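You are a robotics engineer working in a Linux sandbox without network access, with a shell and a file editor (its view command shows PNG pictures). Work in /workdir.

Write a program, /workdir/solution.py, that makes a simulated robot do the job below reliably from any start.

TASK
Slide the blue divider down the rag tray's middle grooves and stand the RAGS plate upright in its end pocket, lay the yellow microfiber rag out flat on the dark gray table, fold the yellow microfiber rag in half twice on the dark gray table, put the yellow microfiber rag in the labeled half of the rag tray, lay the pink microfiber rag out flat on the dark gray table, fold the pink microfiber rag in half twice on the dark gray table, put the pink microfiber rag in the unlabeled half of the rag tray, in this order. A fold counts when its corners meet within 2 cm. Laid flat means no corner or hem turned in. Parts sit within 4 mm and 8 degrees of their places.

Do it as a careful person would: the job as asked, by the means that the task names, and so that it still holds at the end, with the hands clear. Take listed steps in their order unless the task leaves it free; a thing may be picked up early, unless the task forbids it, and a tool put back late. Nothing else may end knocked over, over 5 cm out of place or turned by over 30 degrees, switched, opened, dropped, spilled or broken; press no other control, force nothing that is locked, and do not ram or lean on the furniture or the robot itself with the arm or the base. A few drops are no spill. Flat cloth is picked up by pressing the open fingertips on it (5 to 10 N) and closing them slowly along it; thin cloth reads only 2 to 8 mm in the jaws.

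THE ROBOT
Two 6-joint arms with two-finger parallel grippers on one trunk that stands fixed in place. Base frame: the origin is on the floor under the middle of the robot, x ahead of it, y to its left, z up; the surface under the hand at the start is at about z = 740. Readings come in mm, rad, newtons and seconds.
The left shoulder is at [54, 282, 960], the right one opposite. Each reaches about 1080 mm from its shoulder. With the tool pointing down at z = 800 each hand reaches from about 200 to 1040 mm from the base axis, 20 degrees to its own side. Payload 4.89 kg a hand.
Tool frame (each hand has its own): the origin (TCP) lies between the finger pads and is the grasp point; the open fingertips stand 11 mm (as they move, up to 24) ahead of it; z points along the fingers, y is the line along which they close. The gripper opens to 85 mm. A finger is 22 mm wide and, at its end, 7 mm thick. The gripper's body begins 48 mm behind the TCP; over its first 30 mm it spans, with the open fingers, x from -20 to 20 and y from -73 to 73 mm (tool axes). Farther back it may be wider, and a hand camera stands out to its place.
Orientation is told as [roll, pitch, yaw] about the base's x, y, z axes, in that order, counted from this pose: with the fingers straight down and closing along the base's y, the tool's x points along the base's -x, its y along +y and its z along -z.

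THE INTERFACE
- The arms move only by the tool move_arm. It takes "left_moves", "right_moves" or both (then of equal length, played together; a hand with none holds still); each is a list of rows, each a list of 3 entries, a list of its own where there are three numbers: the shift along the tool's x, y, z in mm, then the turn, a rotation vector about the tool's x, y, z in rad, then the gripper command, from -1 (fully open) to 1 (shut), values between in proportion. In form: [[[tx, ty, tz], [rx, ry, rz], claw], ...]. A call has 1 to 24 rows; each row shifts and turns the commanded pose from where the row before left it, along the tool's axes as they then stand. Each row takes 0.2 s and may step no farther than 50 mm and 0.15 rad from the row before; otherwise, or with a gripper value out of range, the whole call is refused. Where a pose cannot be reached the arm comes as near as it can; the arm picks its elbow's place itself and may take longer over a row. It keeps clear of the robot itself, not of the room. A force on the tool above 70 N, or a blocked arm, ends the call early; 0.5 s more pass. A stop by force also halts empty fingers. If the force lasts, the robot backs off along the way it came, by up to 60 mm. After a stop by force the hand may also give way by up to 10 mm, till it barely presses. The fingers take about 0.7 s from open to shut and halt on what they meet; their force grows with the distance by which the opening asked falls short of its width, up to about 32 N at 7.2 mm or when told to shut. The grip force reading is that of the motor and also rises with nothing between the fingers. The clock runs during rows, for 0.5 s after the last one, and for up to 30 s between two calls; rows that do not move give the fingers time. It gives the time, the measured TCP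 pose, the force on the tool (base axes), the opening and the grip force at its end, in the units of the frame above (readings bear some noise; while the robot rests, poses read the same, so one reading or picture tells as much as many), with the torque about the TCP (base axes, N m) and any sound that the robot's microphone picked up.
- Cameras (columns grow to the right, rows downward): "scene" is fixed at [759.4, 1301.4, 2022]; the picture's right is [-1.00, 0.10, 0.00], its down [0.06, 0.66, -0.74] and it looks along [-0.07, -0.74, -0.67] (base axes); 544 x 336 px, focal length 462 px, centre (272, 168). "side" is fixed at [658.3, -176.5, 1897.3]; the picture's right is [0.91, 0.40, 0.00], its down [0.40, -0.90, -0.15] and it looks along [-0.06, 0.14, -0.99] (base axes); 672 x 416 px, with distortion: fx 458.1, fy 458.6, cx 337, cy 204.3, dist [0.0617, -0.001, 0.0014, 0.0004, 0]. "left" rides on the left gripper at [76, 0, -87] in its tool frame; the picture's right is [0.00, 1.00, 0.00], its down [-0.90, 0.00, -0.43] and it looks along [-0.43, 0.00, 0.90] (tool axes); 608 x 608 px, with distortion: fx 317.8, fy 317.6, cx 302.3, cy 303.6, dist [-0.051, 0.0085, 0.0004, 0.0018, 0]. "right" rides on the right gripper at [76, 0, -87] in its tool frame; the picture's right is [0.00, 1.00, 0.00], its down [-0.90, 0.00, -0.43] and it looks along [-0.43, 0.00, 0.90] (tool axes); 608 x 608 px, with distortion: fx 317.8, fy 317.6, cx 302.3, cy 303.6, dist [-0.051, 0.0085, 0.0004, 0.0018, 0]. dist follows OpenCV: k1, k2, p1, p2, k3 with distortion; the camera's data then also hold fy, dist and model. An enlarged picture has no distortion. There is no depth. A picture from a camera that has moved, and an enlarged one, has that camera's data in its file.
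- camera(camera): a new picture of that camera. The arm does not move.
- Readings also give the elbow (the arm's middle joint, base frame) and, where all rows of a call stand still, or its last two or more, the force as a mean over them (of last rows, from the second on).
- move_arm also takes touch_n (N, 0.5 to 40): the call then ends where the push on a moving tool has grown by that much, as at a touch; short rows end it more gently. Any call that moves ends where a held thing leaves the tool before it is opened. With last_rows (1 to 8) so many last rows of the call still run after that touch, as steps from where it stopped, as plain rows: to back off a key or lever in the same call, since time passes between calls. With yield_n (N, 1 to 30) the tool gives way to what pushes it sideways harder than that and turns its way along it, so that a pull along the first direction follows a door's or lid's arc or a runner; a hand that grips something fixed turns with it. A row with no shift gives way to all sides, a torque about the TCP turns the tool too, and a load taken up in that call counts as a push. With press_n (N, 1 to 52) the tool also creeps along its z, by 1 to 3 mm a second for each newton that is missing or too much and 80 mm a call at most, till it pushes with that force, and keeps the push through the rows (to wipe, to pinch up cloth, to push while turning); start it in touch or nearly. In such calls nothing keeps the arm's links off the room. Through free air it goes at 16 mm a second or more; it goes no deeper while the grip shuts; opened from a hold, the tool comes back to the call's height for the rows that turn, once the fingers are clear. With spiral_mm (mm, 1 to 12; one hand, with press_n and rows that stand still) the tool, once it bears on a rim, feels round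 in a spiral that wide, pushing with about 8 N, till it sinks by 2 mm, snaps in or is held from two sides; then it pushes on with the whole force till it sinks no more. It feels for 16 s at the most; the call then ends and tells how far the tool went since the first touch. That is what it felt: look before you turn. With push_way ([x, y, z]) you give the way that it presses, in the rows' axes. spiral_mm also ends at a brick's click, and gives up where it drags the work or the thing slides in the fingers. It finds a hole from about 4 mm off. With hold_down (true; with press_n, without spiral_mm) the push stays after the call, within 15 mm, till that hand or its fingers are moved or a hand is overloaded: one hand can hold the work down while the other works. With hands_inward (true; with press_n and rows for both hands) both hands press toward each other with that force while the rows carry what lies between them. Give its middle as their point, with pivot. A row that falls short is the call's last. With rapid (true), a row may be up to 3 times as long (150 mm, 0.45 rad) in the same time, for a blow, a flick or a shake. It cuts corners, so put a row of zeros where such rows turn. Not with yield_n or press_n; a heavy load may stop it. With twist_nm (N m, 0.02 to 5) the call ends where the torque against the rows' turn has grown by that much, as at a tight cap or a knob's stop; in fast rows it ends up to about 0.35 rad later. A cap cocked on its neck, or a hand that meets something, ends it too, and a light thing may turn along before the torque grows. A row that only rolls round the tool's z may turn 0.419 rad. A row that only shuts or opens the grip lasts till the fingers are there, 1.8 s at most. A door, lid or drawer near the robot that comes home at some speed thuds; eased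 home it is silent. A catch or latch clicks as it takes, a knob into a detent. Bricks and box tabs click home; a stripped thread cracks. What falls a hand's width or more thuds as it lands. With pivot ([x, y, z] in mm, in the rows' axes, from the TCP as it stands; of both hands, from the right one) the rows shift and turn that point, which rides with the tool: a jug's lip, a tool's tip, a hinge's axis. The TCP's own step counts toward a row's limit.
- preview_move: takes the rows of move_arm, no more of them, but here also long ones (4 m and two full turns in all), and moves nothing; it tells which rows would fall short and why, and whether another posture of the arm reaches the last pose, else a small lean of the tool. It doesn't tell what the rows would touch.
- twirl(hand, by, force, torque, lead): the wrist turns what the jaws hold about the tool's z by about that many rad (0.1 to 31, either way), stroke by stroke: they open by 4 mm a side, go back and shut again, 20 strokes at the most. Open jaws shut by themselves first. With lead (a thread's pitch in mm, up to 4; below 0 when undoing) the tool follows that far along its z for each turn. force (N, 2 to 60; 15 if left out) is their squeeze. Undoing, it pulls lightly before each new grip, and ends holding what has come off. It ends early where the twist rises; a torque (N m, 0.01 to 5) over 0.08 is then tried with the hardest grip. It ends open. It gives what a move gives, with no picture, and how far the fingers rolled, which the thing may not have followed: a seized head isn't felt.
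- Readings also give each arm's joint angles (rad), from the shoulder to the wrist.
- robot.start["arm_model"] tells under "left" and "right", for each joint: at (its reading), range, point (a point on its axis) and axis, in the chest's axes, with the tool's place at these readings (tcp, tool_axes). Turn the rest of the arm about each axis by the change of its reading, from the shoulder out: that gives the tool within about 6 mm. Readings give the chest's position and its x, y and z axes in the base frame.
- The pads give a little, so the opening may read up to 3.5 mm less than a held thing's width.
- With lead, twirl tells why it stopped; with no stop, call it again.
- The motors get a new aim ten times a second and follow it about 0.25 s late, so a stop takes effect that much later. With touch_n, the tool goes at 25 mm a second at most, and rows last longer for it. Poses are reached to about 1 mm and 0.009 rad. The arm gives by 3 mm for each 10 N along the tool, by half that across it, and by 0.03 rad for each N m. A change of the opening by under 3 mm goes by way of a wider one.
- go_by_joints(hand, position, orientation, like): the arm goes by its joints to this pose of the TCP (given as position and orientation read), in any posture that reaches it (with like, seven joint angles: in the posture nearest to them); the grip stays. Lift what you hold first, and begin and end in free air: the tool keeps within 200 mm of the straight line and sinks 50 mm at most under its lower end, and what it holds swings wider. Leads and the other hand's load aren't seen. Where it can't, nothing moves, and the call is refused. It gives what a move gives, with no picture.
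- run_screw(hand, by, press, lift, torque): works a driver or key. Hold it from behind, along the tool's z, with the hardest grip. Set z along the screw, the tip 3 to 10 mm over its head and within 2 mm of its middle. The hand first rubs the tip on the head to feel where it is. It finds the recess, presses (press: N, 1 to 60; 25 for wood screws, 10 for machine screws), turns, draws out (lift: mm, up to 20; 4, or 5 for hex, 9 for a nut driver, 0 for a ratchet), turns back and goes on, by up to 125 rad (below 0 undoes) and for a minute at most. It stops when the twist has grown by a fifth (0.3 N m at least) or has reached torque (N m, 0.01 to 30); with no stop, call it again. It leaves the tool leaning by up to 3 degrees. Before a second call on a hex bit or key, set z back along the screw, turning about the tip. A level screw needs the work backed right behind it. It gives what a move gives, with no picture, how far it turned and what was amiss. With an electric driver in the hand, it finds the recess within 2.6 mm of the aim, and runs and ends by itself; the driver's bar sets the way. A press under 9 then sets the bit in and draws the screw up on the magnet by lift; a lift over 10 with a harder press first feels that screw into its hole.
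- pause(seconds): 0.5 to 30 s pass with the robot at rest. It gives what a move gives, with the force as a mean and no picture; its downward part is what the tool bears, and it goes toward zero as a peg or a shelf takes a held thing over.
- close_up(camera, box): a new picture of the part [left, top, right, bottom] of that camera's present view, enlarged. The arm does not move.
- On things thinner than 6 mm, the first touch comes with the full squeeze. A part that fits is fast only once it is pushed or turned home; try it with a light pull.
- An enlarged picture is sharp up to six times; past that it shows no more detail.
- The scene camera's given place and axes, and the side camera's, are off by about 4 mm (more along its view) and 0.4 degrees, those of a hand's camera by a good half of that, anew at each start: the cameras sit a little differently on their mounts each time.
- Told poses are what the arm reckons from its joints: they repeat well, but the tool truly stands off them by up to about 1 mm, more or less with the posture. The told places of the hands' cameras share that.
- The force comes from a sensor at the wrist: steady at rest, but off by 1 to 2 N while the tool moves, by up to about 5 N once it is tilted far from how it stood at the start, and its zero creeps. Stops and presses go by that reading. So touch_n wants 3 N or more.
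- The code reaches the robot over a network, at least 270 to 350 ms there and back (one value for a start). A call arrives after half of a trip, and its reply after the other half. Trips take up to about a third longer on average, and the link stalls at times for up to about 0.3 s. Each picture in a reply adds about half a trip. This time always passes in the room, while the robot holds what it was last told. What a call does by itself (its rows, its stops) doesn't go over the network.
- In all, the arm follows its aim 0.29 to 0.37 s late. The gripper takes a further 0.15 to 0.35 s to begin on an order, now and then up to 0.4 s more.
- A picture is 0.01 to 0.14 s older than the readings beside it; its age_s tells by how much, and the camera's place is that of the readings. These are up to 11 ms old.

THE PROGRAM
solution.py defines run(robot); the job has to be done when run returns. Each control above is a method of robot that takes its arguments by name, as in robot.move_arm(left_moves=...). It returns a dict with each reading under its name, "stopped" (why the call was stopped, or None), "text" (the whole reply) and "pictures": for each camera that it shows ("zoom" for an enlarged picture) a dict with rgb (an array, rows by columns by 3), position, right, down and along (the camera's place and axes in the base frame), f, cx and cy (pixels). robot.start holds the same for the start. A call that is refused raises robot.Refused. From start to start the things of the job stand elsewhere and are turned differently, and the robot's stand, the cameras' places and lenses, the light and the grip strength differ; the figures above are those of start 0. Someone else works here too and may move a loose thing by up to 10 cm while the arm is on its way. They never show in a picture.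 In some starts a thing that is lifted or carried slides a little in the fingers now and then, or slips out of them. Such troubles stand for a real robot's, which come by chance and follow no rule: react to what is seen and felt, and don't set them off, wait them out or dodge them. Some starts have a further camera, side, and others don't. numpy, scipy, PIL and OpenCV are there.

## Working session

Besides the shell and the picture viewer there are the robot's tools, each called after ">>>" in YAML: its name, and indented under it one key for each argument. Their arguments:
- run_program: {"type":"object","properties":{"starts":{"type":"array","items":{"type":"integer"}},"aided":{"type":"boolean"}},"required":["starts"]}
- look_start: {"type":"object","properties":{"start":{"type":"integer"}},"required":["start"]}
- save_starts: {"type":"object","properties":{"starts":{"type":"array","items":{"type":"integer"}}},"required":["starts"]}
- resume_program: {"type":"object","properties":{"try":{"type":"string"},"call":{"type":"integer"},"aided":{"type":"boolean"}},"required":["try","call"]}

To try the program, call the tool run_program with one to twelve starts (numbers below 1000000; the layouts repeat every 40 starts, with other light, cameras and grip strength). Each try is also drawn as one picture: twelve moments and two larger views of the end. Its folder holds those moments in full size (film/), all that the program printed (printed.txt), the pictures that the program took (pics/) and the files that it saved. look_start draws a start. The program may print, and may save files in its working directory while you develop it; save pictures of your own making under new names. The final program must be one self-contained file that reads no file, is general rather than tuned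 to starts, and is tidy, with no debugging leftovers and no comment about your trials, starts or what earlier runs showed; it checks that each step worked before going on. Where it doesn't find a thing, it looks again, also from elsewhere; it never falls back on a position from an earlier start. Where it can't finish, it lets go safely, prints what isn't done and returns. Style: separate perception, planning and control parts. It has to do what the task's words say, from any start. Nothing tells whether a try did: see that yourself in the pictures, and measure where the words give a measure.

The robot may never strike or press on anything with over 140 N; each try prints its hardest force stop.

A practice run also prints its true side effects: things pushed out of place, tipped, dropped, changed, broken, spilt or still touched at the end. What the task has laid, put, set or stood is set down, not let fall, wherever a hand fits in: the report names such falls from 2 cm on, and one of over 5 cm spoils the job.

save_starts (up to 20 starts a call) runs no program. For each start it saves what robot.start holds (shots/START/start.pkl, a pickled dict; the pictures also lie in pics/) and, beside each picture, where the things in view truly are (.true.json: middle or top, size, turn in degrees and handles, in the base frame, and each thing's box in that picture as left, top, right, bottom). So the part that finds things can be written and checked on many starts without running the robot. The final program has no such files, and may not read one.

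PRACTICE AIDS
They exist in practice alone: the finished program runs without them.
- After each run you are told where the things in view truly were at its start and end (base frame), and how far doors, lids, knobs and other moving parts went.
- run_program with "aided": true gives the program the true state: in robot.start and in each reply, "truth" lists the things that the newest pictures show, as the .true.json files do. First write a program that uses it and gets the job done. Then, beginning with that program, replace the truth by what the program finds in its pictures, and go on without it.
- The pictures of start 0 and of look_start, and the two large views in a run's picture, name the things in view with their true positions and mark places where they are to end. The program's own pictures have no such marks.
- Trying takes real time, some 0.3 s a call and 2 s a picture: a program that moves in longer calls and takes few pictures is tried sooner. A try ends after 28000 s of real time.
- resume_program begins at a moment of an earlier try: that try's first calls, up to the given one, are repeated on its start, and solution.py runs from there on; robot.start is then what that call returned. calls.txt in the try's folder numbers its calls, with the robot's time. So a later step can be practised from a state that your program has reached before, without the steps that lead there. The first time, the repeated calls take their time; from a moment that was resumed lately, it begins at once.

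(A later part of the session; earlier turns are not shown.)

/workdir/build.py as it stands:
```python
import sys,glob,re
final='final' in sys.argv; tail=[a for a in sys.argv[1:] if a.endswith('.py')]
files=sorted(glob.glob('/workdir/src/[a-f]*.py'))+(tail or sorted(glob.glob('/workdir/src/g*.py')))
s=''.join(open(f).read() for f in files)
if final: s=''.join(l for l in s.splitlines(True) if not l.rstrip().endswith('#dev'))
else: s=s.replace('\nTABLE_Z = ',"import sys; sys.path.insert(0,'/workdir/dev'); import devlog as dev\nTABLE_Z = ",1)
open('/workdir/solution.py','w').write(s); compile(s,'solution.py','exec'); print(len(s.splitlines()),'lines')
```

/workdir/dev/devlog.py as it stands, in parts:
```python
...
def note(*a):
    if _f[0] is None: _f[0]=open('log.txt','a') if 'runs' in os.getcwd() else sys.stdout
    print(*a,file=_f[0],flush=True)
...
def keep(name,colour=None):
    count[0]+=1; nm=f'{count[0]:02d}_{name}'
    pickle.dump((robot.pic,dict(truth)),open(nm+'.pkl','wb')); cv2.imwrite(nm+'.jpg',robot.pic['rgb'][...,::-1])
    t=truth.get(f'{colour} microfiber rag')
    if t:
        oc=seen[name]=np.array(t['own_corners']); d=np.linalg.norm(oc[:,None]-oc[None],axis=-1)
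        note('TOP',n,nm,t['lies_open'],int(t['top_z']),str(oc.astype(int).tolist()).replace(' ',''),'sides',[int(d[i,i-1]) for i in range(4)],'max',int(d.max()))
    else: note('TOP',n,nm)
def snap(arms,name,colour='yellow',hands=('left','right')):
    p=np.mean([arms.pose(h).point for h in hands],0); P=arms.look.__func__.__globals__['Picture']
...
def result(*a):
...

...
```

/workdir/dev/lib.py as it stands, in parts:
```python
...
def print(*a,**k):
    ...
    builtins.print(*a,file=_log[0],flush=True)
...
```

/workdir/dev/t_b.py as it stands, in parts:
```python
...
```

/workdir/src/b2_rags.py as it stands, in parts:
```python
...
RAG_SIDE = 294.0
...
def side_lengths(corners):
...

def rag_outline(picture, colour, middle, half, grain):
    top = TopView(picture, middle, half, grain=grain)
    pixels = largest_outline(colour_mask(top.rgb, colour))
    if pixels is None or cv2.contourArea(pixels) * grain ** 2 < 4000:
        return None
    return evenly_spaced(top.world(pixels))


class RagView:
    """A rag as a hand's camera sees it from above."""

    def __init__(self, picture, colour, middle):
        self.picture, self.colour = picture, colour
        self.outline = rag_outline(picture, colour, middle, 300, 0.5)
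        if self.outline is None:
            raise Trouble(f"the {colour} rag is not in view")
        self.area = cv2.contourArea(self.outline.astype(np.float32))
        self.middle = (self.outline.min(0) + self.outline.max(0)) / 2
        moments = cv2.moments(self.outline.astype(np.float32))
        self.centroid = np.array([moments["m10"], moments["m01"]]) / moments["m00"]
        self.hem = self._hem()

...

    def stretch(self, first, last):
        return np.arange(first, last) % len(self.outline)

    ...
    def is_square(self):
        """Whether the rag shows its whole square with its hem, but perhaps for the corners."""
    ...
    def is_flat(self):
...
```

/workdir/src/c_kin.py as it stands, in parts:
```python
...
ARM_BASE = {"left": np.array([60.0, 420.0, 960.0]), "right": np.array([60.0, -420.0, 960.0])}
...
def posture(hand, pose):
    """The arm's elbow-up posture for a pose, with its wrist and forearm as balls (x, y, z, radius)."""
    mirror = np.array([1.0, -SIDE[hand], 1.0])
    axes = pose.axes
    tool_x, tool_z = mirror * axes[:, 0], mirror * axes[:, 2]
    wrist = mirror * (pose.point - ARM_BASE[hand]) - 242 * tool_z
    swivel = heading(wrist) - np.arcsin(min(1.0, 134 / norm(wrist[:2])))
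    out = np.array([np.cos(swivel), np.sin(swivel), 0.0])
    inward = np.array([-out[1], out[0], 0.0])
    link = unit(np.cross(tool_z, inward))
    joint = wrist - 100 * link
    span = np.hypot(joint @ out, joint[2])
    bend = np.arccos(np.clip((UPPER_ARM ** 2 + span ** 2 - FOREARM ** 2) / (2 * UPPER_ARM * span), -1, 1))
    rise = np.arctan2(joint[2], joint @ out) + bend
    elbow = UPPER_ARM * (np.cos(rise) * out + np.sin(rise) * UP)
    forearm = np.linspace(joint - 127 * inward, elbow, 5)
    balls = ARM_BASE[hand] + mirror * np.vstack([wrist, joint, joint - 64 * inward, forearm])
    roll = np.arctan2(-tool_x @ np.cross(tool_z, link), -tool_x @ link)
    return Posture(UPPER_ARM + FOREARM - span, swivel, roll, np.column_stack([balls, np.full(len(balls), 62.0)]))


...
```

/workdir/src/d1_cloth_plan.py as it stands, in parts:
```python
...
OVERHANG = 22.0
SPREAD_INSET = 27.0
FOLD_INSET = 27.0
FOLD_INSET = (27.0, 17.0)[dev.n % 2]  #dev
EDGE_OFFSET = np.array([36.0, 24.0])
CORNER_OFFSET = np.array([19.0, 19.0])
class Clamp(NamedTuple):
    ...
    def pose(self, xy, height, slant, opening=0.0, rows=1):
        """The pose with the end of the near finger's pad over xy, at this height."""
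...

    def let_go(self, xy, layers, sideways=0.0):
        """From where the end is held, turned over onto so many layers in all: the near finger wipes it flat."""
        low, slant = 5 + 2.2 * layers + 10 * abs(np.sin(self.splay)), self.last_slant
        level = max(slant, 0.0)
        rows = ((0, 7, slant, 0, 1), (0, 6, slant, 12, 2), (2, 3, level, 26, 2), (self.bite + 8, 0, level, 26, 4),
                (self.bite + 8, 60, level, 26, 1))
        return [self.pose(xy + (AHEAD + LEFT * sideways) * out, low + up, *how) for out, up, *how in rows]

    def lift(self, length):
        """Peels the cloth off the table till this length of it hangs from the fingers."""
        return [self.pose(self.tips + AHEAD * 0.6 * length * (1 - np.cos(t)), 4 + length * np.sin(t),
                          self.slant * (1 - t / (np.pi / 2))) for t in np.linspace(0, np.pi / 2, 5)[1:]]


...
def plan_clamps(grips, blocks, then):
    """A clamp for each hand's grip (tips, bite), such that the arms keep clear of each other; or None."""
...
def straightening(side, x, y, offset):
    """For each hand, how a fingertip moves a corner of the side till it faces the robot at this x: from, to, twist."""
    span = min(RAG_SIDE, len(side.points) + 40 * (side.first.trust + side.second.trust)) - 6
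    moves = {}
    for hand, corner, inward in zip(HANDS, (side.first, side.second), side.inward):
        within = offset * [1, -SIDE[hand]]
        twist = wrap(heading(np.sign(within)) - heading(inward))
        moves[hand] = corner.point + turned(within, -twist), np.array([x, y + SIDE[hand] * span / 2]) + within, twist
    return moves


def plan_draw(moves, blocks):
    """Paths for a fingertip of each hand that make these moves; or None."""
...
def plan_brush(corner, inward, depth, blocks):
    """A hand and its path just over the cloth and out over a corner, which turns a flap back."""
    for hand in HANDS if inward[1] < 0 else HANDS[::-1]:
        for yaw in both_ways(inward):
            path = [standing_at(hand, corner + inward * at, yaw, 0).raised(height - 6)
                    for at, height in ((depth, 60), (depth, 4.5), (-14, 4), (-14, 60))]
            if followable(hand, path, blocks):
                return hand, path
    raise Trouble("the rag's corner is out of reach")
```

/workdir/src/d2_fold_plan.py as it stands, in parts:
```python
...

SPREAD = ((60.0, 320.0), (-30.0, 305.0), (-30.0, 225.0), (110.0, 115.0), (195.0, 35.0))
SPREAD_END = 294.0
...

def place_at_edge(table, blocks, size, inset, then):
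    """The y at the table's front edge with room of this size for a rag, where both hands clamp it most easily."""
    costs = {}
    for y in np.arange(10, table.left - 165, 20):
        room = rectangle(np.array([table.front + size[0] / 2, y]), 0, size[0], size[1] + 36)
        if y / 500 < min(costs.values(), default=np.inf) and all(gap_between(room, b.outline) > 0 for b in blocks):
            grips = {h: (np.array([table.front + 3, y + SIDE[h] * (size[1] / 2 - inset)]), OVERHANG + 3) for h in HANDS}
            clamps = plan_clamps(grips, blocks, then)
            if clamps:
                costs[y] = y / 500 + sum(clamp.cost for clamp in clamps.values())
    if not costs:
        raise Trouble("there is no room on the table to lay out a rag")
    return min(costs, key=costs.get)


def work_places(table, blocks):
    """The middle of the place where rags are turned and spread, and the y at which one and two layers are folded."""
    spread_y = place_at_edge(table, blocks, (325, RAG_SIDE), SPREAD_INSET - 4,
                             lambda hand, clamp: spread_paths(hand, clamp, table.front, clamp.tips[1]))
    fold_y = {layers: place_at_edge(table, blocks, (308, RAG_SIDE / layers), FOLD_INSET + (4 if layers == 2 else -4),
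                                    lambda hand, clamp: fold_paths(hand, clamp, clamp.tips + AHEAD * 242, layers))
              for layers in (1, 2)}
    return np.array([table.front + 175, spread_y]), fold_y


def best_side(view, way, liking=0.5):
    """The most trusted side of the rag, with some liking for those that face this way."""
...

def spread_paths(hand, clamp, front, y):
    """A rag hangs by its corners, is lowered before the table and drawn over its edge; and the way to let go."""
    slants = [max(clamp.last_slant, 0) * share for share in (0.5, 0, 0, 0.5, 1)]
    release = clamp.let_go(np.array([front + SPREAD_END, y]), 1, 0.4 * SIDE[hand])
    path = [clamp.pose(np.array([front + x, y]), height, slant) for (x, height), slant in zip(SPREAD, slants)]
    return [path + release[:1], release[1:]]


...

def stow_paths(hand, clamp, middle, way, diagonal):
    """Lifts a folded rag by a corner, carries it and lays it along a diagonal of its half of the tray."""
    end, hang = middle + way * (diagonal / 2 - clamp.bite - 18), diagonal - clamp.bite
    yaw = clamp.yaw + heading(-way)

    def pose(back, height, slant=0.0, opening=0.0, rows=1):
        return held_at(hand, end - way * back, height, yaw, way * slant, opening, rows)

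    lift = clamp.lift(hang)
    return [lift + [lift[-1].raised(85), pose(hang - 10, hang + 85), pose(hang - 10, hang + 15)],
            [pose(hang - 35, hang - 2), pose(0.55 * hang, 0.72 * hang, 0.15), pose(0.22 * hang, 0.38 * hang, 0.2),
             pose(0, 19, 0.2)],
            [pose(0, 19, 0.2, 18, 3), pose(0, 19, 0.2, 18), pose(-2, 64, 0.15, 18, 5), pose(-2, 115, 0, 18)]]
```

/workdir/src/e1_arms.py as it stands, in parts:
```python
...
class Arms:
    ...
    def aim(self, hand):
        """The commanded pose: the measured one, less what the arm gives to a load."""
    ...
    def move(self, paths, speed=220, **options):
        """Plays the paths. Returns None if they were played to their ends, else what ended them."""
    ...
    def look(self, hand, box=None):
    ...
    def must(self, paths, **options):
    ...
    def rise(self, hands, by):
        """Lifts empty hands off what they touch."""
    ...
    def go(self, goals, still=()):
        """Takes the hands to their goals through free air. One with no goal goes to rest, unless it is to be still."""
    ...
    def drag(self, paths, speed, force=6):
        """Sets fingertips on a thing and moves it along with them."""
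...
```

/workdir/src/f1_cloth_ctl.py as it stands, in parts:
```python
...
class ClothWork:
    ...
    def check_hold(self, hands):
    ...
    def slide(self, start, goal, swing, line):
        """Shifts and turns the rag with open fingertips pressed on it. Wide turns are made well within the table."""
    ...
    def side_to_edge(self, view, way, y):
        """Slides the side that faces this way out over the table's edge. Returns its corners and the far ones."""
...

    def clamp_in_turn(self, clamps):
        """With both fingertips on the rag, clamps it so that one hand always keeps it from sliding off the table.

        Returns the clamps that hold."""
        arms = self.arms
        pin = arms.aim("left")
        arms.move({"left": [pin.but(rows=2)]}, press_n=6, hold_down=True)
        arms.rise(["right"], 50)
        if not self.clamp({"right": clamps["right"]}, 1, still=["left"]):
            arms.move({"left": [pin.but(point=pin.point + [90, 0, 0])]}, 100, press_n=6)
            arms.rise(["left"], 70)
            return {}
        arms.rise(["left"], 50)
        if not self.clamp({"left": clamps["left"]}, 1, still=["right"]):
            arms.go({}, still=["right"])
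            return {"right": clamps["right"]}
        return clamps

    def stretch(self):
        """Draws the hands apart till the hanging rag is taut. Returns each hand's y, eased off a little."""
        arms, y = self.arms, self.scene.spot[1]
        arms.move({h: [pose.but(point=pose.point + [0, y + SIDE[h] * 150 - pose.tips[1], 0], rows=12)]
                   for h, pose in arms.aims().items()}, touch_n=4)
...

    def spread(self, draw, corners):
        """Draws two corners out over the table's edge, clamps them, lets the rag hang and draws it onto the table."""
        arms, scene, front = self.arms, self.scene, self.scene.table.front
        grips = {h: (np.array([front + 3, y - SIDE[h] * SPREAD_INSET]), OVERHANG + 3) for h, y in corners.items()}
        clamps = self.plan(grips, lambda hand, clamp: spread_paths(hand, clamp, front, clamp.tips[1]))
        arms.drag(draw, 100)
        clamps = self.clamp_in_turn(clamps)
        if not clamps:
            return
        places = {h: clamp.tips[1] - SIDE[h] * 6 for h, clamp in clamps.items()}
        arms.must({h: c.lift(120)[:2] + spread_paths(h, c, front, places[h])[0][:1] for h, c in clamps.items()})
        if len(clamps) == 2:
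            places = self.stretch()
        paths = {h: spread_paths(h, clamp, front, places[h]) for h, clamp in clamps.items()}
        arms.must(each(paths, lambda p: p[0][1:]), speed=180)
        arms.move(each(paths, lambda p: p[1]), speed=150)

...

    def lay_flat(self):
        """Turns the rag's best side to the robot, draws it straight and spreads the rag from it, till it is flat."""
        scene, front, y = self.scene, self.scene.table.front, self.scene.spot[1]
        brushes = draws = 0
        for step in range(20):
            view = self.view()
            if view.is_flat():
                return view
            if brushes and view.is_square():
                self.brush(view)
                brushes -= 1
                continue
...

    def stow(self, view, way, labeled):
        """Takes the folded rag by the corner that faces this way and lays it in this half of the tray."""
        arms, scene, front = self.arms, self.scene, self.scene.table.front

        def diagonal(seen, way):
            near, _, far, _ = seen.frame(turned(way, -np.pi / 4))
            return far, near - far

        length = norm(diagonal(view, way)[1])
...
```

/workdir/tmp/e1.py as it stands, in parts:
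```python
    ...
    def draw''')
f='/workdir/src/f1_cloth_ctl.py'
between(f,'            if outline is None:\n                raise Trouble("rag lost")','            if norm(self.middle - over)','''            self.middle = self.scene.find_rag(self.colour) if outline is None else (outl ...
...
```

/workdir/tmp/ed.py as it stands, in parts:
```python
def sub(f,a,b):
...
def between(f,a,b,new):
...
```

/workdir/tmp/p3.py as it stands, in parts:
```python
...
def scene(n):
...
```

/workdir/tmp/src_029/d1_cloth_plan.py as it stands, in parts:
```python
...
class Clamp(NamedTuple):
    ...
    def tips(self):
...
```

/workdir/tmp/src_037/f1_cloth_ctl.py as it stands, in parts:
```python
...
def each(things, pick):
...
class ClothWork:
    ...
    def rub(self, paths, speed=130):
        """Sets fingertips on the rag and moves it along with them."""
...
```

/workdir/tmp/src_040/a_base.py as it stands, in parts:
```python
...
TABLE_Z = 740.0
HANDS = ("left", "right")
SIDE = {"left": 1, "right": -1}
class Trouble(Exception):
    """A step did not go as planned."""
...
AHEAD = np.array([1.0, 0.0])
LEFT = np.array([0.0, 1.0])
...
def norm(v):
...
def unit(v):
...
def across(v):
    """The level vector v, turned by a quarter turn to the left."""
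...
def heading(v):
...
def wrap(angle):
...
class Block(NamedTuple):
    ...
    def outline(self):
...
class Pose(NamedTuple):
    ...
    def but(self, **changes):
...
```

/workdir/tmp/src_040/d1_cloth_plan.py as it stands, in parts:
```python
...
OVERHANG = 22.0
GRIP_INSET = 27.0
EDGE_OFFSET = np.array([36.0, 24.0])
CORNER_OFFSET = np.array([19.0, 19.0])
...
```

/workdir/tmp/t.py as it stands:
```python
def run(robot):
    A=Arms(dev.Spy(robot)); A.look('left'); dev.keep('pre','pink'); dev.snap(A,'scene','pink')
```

```bash
cd /workdir; python3 - <<'E'
import sys; sys.path.insert(0,'tmp')
from ed import *
f='src/c_kin.py'
sub(f,'with its wrist and forearm as balls','with its wrist, forearm and upper arm as balls')
sub(f,'''    balls = ARM_BASE[hand] + mirror * np.vstack([wrist, joint, joint - 64 * inward, forearm])''','''    upper_arm = np.linspace(0 * elbow, elbow, 7)[:5] + 138 * inward
    balls = ARM_BASE[hand] + mirror * np.vstack([wrist, joint, joint - 64 * inward, forearm, upper_arm])''')
f='src/d1_cloth_plan.py'
between(f,'SPREAD_INSET = 27.0','EDGE_OFFSET','GRIP_INSET = 27.0\n')
between(f,'    def let_go(','    def lift(','''    def turn_over(self, xy, sideways):
        """Lets go at xy of an end that has been drawn away from the robot: the near finger wipes it flat."""
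        low, slant = 7 + 10 * abs(np.sin(self.splay)), self.last_slant
        level = max(slant, 0.0)
        rows = ((0, 7, slant, 0, 1), (0, 6, slant, 12, 2), (2, 3, level, 26, 2), (self.bite + 8, 0, level, 26, 4),
                (self.bite + 8, 60, level, 26, 1))
        return [self.pose(xy + (AHEAD + LEFT * sideways) * out, low + up, *how) for out, up, *how in rows]

    def slip_out(self, xy, layers):
        """Lets go at xy, over so many layers, of an end that points to the robot: the lower finger slips from under it."""
        low = 6 + 2 * layers + 9 * abs(np.sin(self.splay))
        held = self.pose(xy, low + 3, self.slant)
        rows = ((self.bite + 6, 0, 30, 6), (self.bite + 12, 2, 34, 1), (self.bite + 12, 60, 34, 1))
        return [held, held.but(opening=10)] + [self.pose(xy - AHEAD * back, low + up, self.slant, *how) for back, up, *how in rows]

''')
sub(f,'''+ 40 * (side.first.trust + side.second.trust)) - 6''','''+ 40 * (side.first.trust + side.second.trust) - 6)''')
sub(f,'''which turns a flap back."""''','''which turns a flap back; or None."""''')
sub(f,'''    raise Trouble("the rag's corner is out of reach")''','''    return None''')
f='src/d2_fold_plan.py'
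between(f,'SPREAD = ','def place_at_edge','''DRAW = ((60.0, 320.0), (-30.0, 305.0), (-30.0, 225.0), (110.0, 115.0), (195.0, 35.0))
SPREAD_END = 294.0
FOLD_END = 284.0
STAGE = 35.0


''')
sub(f,'size, inset, then):','size, then):')
sub(f,'(size[1] / 2 - inset)]), OVERHANG + 3) for h in HANDS}','(size[1] / 2 - GRIP_INSET)]), OVERHANG + 3) for h in HANDS}')
between(f,'    spread_y = place_at_edge','    return np.array([table.front + 175','''    spread_y = place_at_edge(table, blocks, (325, RAG_SIDE + 8),
                             lambda hand, clamp: spread_paths(hand, clamp, table.front, clamp.tips[1]))
    fold_y = {layers: place_at_edge(table, blocks, (305, RAG_SIDE / layers),
                                    lambda hand, clamp: fold_paths(clamp, table.front, layers))
              for layers in (1, 2)}
''')
between(f,'def spread_paths','def stow_paths','''def hang_and_draw(clamp, front, y):
    """A rag is lifted till it hangs by its corners; then it is lowered before the table and drawn over its edge."""
    slants = [max(clamp.last_slant, 0) * share for share in (0.5, 0, 0, 0.5, 1)]
    path = [clamp.pose(np.array([front + x, y]), height, slant) for (x, height), slant in zip(DRAW, slants)]
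    return clamp.lift(120)[:2] + path[:1], path[1:]


def spread_paths(hand, clamp, front, y):
    """The ways to hang the rag up, to draw it onto the table and to let go."""
    hang, draw = hang_and_draw(clamp, front, y)
    release = clamp.turn_over(np.array([front + SPREAD_END, y]), 0.4 * SIDE[hand])
    return [hang, draw + release[:1], release[1:]]


def free_end(clamp, front):
    """Where the rag's other end is expected, behind the clamp, when it has been drawn onto the table for a fold."""
    return np.array([front + FOLD_END + clamp.bite - RAG_SIDE, clamp.tips[1]])


def fold_paths(clamp, front, layers, end=None):
    """The ways to hang the rag up, to draw it onto the table and double it back most of the way, to lay the held
    end on the free one, and to let go. The middle of the pads ends over `end`."""
    hang, draw = hang_and_draw(clamp, front, clamp.tips[1])
    far, expected = np.array([front + FOLD_END, clamp.tips[1]]), free_end(clamp, front) + AHEAD * clamp.bite
    end = expected if end is None else end
    release = clamp.slip_out(end, layers)
    low = release[0].tips[2] - TABLE_Z

    def arc(share, slant):
        xy = far + (expected - far) * share + (end - expected) * np.clip((share - 0.7) / 0.2, 0, 1)
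        return clamp.pose(xy, low + 80 * np.sin(np.pi * share), slant)

    back = [arc(share, np.interp(share, [0, 0.6], [clamp.last_slant, 0])) for share in (0, 0.15, 0.3, 0.45, 0.58, 0.7)]
    lay = [arc(share, clamp.slant * part) for share, part in ((0.8, 0.45), (0.9, 0.9))]
    return [hang, draw + back, lay + release[:1], release[1:]]


''')
sub('src/b2_rags.py','''colour, middle):
        self.picture, self.colour = picture, colour
        self.outline = rag_outline(picture, colour, middle, 300, 0.5)''','''colour, middle, half=300):
        self.picture, self.colour = picture, colour
        self.outline = rag_outline(picture, colour, middle, half, 0.5)''')
f='src/f1_cloth_ctl.py'
between(f,'    def clamp_in_turn','    def stretch','''    def clamp_in_turn(self, clamps):
        """With both fingertips on the rag, clamps it so that one hand always keeps it from sliding off the table.

        If a hand gets no cloth, the other takes the rag back onto the table and lets go."""
        arms = self.arms
        pin = arms.aim("right")
        arms.move({"right": [pin.but(rows=2)]}, press_n=6, hold_down=True)
        arms.rise(["left"], 50)
        if not self.clamp({"left": clamps["left"]}, 1, still=["right"]):
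            arms.move({"right": [pin.but(point=pin.point + [120, 0, 0])]}, 100, press_n=6)
            arms.rise(["right"], 70)
            return False
        arms.rise(["right"], 50)
        if not self.clamp({"right": clamps["right"]}, 1, still=["left"]):
            arms.go({}, still=["left"])
            clamp = clamps["left"]
            arms.move({"left": [clamp.pose(clamp.tips + AHEAD * 80, 110, clamp.slant / 2),
                                *clamp.turn_over(clamp.tips + AHEAD * 250, 0)]}, speed=150)
            return False
        return True

''')
between(f,'    def spread(','    def lay_flat','''    def spread(self, draw, corners, overhang, inset):
        """Draws two corners out over the table's edge, clamps them, lets the rag hang and draws it onto the table."""
        arms, front = self.arms, self.scene.table.front
        grips = {h: (np.array([front + 3, y - SIDE[h] * inset]), overhang + 3) for h, y in corners.items()}
        clamps = self.plan(grips, lambda hand, clamp: spread_paths(hand, clamp, front, clamp.tips[1]))
        arms.drag(draw, 100)
        if not self.clamp_in_turn(clamps):
            return
        arms.must({h: spread_paths(h, c, front, c.tips[1] - SIDE[h] * 8)[0] for h, c in clamps.items()})
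        paths = {h: spread_paths(h, clamps[h], front, y) for h, y in self.stretch().items()}
        arms.must(each(paths, lambda p: p[1]), speed=180)
        arms.move(each(paths, lambda p: p[2]), speed=150)

    def brush(self, view):
        """Turns back the corner of which most is missing. False if no hand gets there."""
        frame = view.frame()
        missing = view.missing(frame)
        corner = frame[np.argmax(missing)]
        plan = plan_brush(corner, unit(frame.mean(0) - corner), 2 * missing.max() + 28, self.scene.blocks)
        if plan:
            hand, path = plan
            self.arms.go({hand: path[0]})
            self.arms.must({hand: path[1:]}, speed=80)
        return plan is not None

''')
between(f,'        brushes = draws = 0','    def stow','''        brushes = draws = spreads = 0
        for step in range(24):
            view = self.view()
            if view.is_flat():
                return view
            if view.outline[:, 0].min() < front:
                start = np.maximum(view.centroid, [front + 60, -np.inf])
                self.slide(start, start + AHEAD * (front + 50 - view.outline[:, 0].min()), 0.0, LEFT)
                continue
            if brushes and view.is_square() and self.brush(view):
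                brushes -= 1
                continue
            doubled = spreads and view.area < 0.6 * RAG_SIDE ** 2
            overhang, inset = (11.0, 13.0) if doubled else (OVERHANG, GRIP_INSET)
            side = best_side(view, -AHEAD, 0.8 if step and draws < 2 else 0.3)
            swing, middle = wrap(np.pi - heading(side.outward)), side.first.point + side.chord / 2
            straight = side.bulge < 25 and side.belly < 14 and norm(side.chord) > 255
            ready = (straight or draws >= 2) and abs(swing) < 0.35 and norm(middle - [front + 45, y]) < 100
            moves = (straightening(side, front - overhang, y, EDGE_OFFSET) if ready
                     else straightening(side, front + 20 + side.belly / 2, y, CORNER_OFFSET))
            paths = abs(swing) < 0.7 and plan_draw(moves, scene.blocks)
            dev.note('draw', round(side.trust, 2), len(side.points), side.chord, round(side.bulge), round(side.belly), round(swing, 2), ready, bool(paths), doubled)  #dev
            if not paths:
                start = view.centroid + 0.35 * (side.points[len(side.points) // 2] - view.centroid)
                self.slide(start, scene.spot + [40, 0], swing, unit(side.chord))
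                draws = 0
                continue
            self.middle, draws = np.array([front + 160, y]), draws + 1
            if ready:
                self.spread(paths, {h: goal[1] + SIDE[h] * EDGE_OFFSET[1] for h, (_, goal, _) in moves.items()}, overhang, inset)
                brushes, draws, spreads = 2, 0, spreads + 1
            else:
                self.arms.rub(paths, 100)
        raise Trouble("the rag does not come to lie flat")

    def free_corner(self, hand, expected):
        """The corner of the rag's free end on this hand's side, as its camera sees it while the rag is doubled back."""
        view = RagView(self.arms.look(hand), self.colour, expected + [25, -SIDE[hand] * 20], (55, 90))
        dev.keep('free_' + self.colour[0].upper(), self.colour)  #dev
        return view.frame()[0 if hand == "right" else 3]

    def fold(self, view, way, layers):
        """Folds the end that faces this way onto the other end. Returns the view after it."""
        arms, front = self.arms, self.scene.table.front
        near, far, view = self.side_to_edge(view, way, self.scene.fold_y[layers])
        inset = GRIP_INSET / norm(far[1] - far[0])
        grips = {}
        for hand, share in (("left", 1 - inset), ("right", inset)):
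            hem, goal = (right + (left - right) * share for right, left in (near, far))
            along = unit(goal - hem)
            bite = (front + 3 - hem[0]) / along[0]
            grips[hand] = hem + along * bite, bite
        clamps = self.plan(grips, lambda hand, clamp: fold_paths(clamp, front, layers))
        if not self.clamp(clamps, layers):
            raise Trouble("the fingers miss the rag's end")
        paths = each(clamps, lambda c: fold_paths(c, front, layers))
        arms.must(each(paths, lambda p: p[0]))
        dev.snap(arms, 'hang_' + self.colour[0].upper(), self.colour)  #dev
        arms.must(each(paths, lambda p: p[1]), speed=160)
        self.check_hold(clamps)
        corners = {h: self.free_corner(h, free_end(c, front) + LEFT * SIDE[h] * GRIP_INSET) for h, c in clamps.items()}
        hem, middle = unit(corners["left"] - corners["right"]), (corners["left"] + corners["right"]) / 2
        half = norm(clamps["left"].tips - clamps["right"].tips) / 2
        dev.result('free', *[corners[h] - free_end(c, front) - LEFT * SIDE[h] * GRIP_INSET for h, c in clamps.items()])  #dev
        dev.note('corners', corners)  #dev
        paths = {h: fold_paths(c, front, layers, middle + hem * SIDE[h] * half - across(hem) * c.bite) for h, c in clamps.items()}
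        arms.must(each(paths, lambda p: p[2]), speed=100)
        arms.move(each(paths, lambda p: p[3]), speed=150)
        self.middle = middle + AHEAD * RAG_SIDE / 4
        view = self.view()
        dev.note('folded', side_lengths(view.frame()), view.missing(view.frame()))  #dev
        return view

''')
E
cat > tmp/q2.py <<'E'
from p3 import *
import time
for n in range(20):
    table,tray,holder=scene(n); t=time.time(); blocks=[tray,holder,table.wall]
    try:
        spot,fy=L.work_places(table,blocks)
        out=[]
        for layers in (1,2):
            y=fy[layers]; grips={h:(np.array([table.front+3,y+L.SIDE[h]*(147/layers-27)]),25) for h in L.HANDS}
            c=L.plan_clamps(grips,blocks,lambda h,c:L.fold_paths(c,table.front,layers)); out+=[c and [np.round(k[3:],2).tolist() for k in c.values()]]
        print(n,table.front,int(spot[1]),[int(v) for v in fy.values()],*out,round(time.time()-t,1))
    except L.Trouble as e: print(n,e)
E
cd tmp; python3 q2.py
```

```text
0 400.0 110 [110, 30] [[0.0, 0.5, -0.2], [0.0, 0.7, -0.2]] [[0.1, 0.65, -0.2], [-0.1, 0.65, -0.2]] 8.4
1 400.0 30 [10, 10] [[0.0, 0.65, -0.2], [0.0, 0.7, -0.2]] [[0.1, 0.65, -0.2], [-0.1, 0.65, -0.2]] 5.2
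2 400.0 30 [10, 10] [[0.0, 0.65, -0.2], [0.0, 0.7, -0.2]] [[0.1, 0.65, -0.2], [-0.1, 0.65, -0.2]] 5.8
3 500.0 10 [10, 10] [[0.0, 0.7, -0.2], [0.0, 0.7, -0.2]] [[0.1, 0.7, -0.2], [-0.1, 0.7, -0.2]] 6.8
4 450.0 210 [190, 130] [[0.0, 0.5, -0.2], [0.0, 0.7, -0.2]] [[0.1, 0.65, -0.2], [-0.1, 0.7, -0.2]] 8.5
5 400.0 50 [10, 10] [[0.0, 0.65, -0.2], [0.0, 0.7, -0.2]] [[0.1, 0.65, -0.2], [-0.1, 0.65, -0.2]] 6.5
6 550.0 210 [190, 130] [[0.0, 0.7, -0.2], [0.0, 0.7, 0.1]] [[0.1, 0.7, -0.2], [-0.1, 0.7, 0.0]] 12.0
7 350.0 10 [10, 30] [[0.0, 0.7, -0.2], [0.0, 0.7, -0.2]] [[0.1, 0.65, -0.2], [-0.1, 0.7, -0.2]] 4.6
8 500.0 270 [250, 170] [[0.0, 0.65, -0.2], [0.0, 0.7, 0.0]] [[0.1, 0.7, -0.2], [-0.1, 0.7, 0.0]] 11.0
9 350.0 150 [150, 70] [[-0.3, 0.45, -0.2], [0.0, 0.7, -0.2]] [[0.1, 0.65, -0.2], [-0.1, 0.7, -0.2]] 11.9
10 550.0 10 [10, 10] [[0.0, 0.7, -0.2], [0.0, 0.7, -0.2]] [[0.1, 0.7, -0.2], [-0.1, 0.7, -0.2]] 4.8
11 350.0 330 [10, 30] [[0.0, 0.7, -0.2], [0.0, 0.7, -0.2]] [[0.1, 0.65, -0.2], [-0.1, 0.7, -0.2]] 15.5
12 400.0 50 [10, 10] [[0.0, 0.65, -0.2], [0.0, 0.7, -0.2]] [[0.1, 0.65, -0.2], [-0.1, 0.65, -0.2]] 6.6
13 500.0 130 [130, 50] [[0.0, 0.7, -0.2], [0.0, 0.7, -0.2]] [[0.1, 0.7, -0.2], [-0.1, 0.7, -0.2]] 3.8
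14 400.0 150 [130, 70] [[0.0, 0.45, -0.2], [0.0, 0.7, -0.2]] [[0.1, 0.65, -0.2], [-0.1, 0.7, -0.2]] 9.5
15 450.0 30 [30, 10] [[0.0, 0.65, -0.2], [0.0, 0.7, -0.2]] [[0.1, 0.65, -0.2], [-0.1, 0.65, -0.2]] 5.2
16 450.0 90 [90, 10] [[0.0, 0.65, -0.2], [0.0, 0.7, -0.2]] [[0.1, 0.65, -0.2], [-0.1, 0.65, -0.2]] 5.2
17 500.0 150 [50, 10] [[0.0, 0.7, -0.2], [0.0, 0.7, -0.2]] [[0.1, 0.7, -0.2], [-0.1, 0.7, -0.2]] 6.2
18 450.0 350 [50, 10] [[0.0, 0.65, -0.2], [0.0, 0.7, -0.2]] [[0.1, 0.65, -0.2], [-0.1, 0.65, -0.2]] 9.0
19 400.0 270 [10, 10] [[0.0, 0.65, -0.2], [0.0, 0.7, -0.2]] [[0.1, 0.65, -0.2], [-0.1, 0.65, -0.2]] 7.2
```

```bash
cd /workdir; cat dev/head.py dev/t_b.py > tmp/t.py; python3 build.py tmp/t.py; python3 dev/lint.py; : > tmp/results.txt
```

```text
1776 lines
undefined {}
unused ['PartWork', 'prefix', 'pixel', 'install']
attrs set()
```

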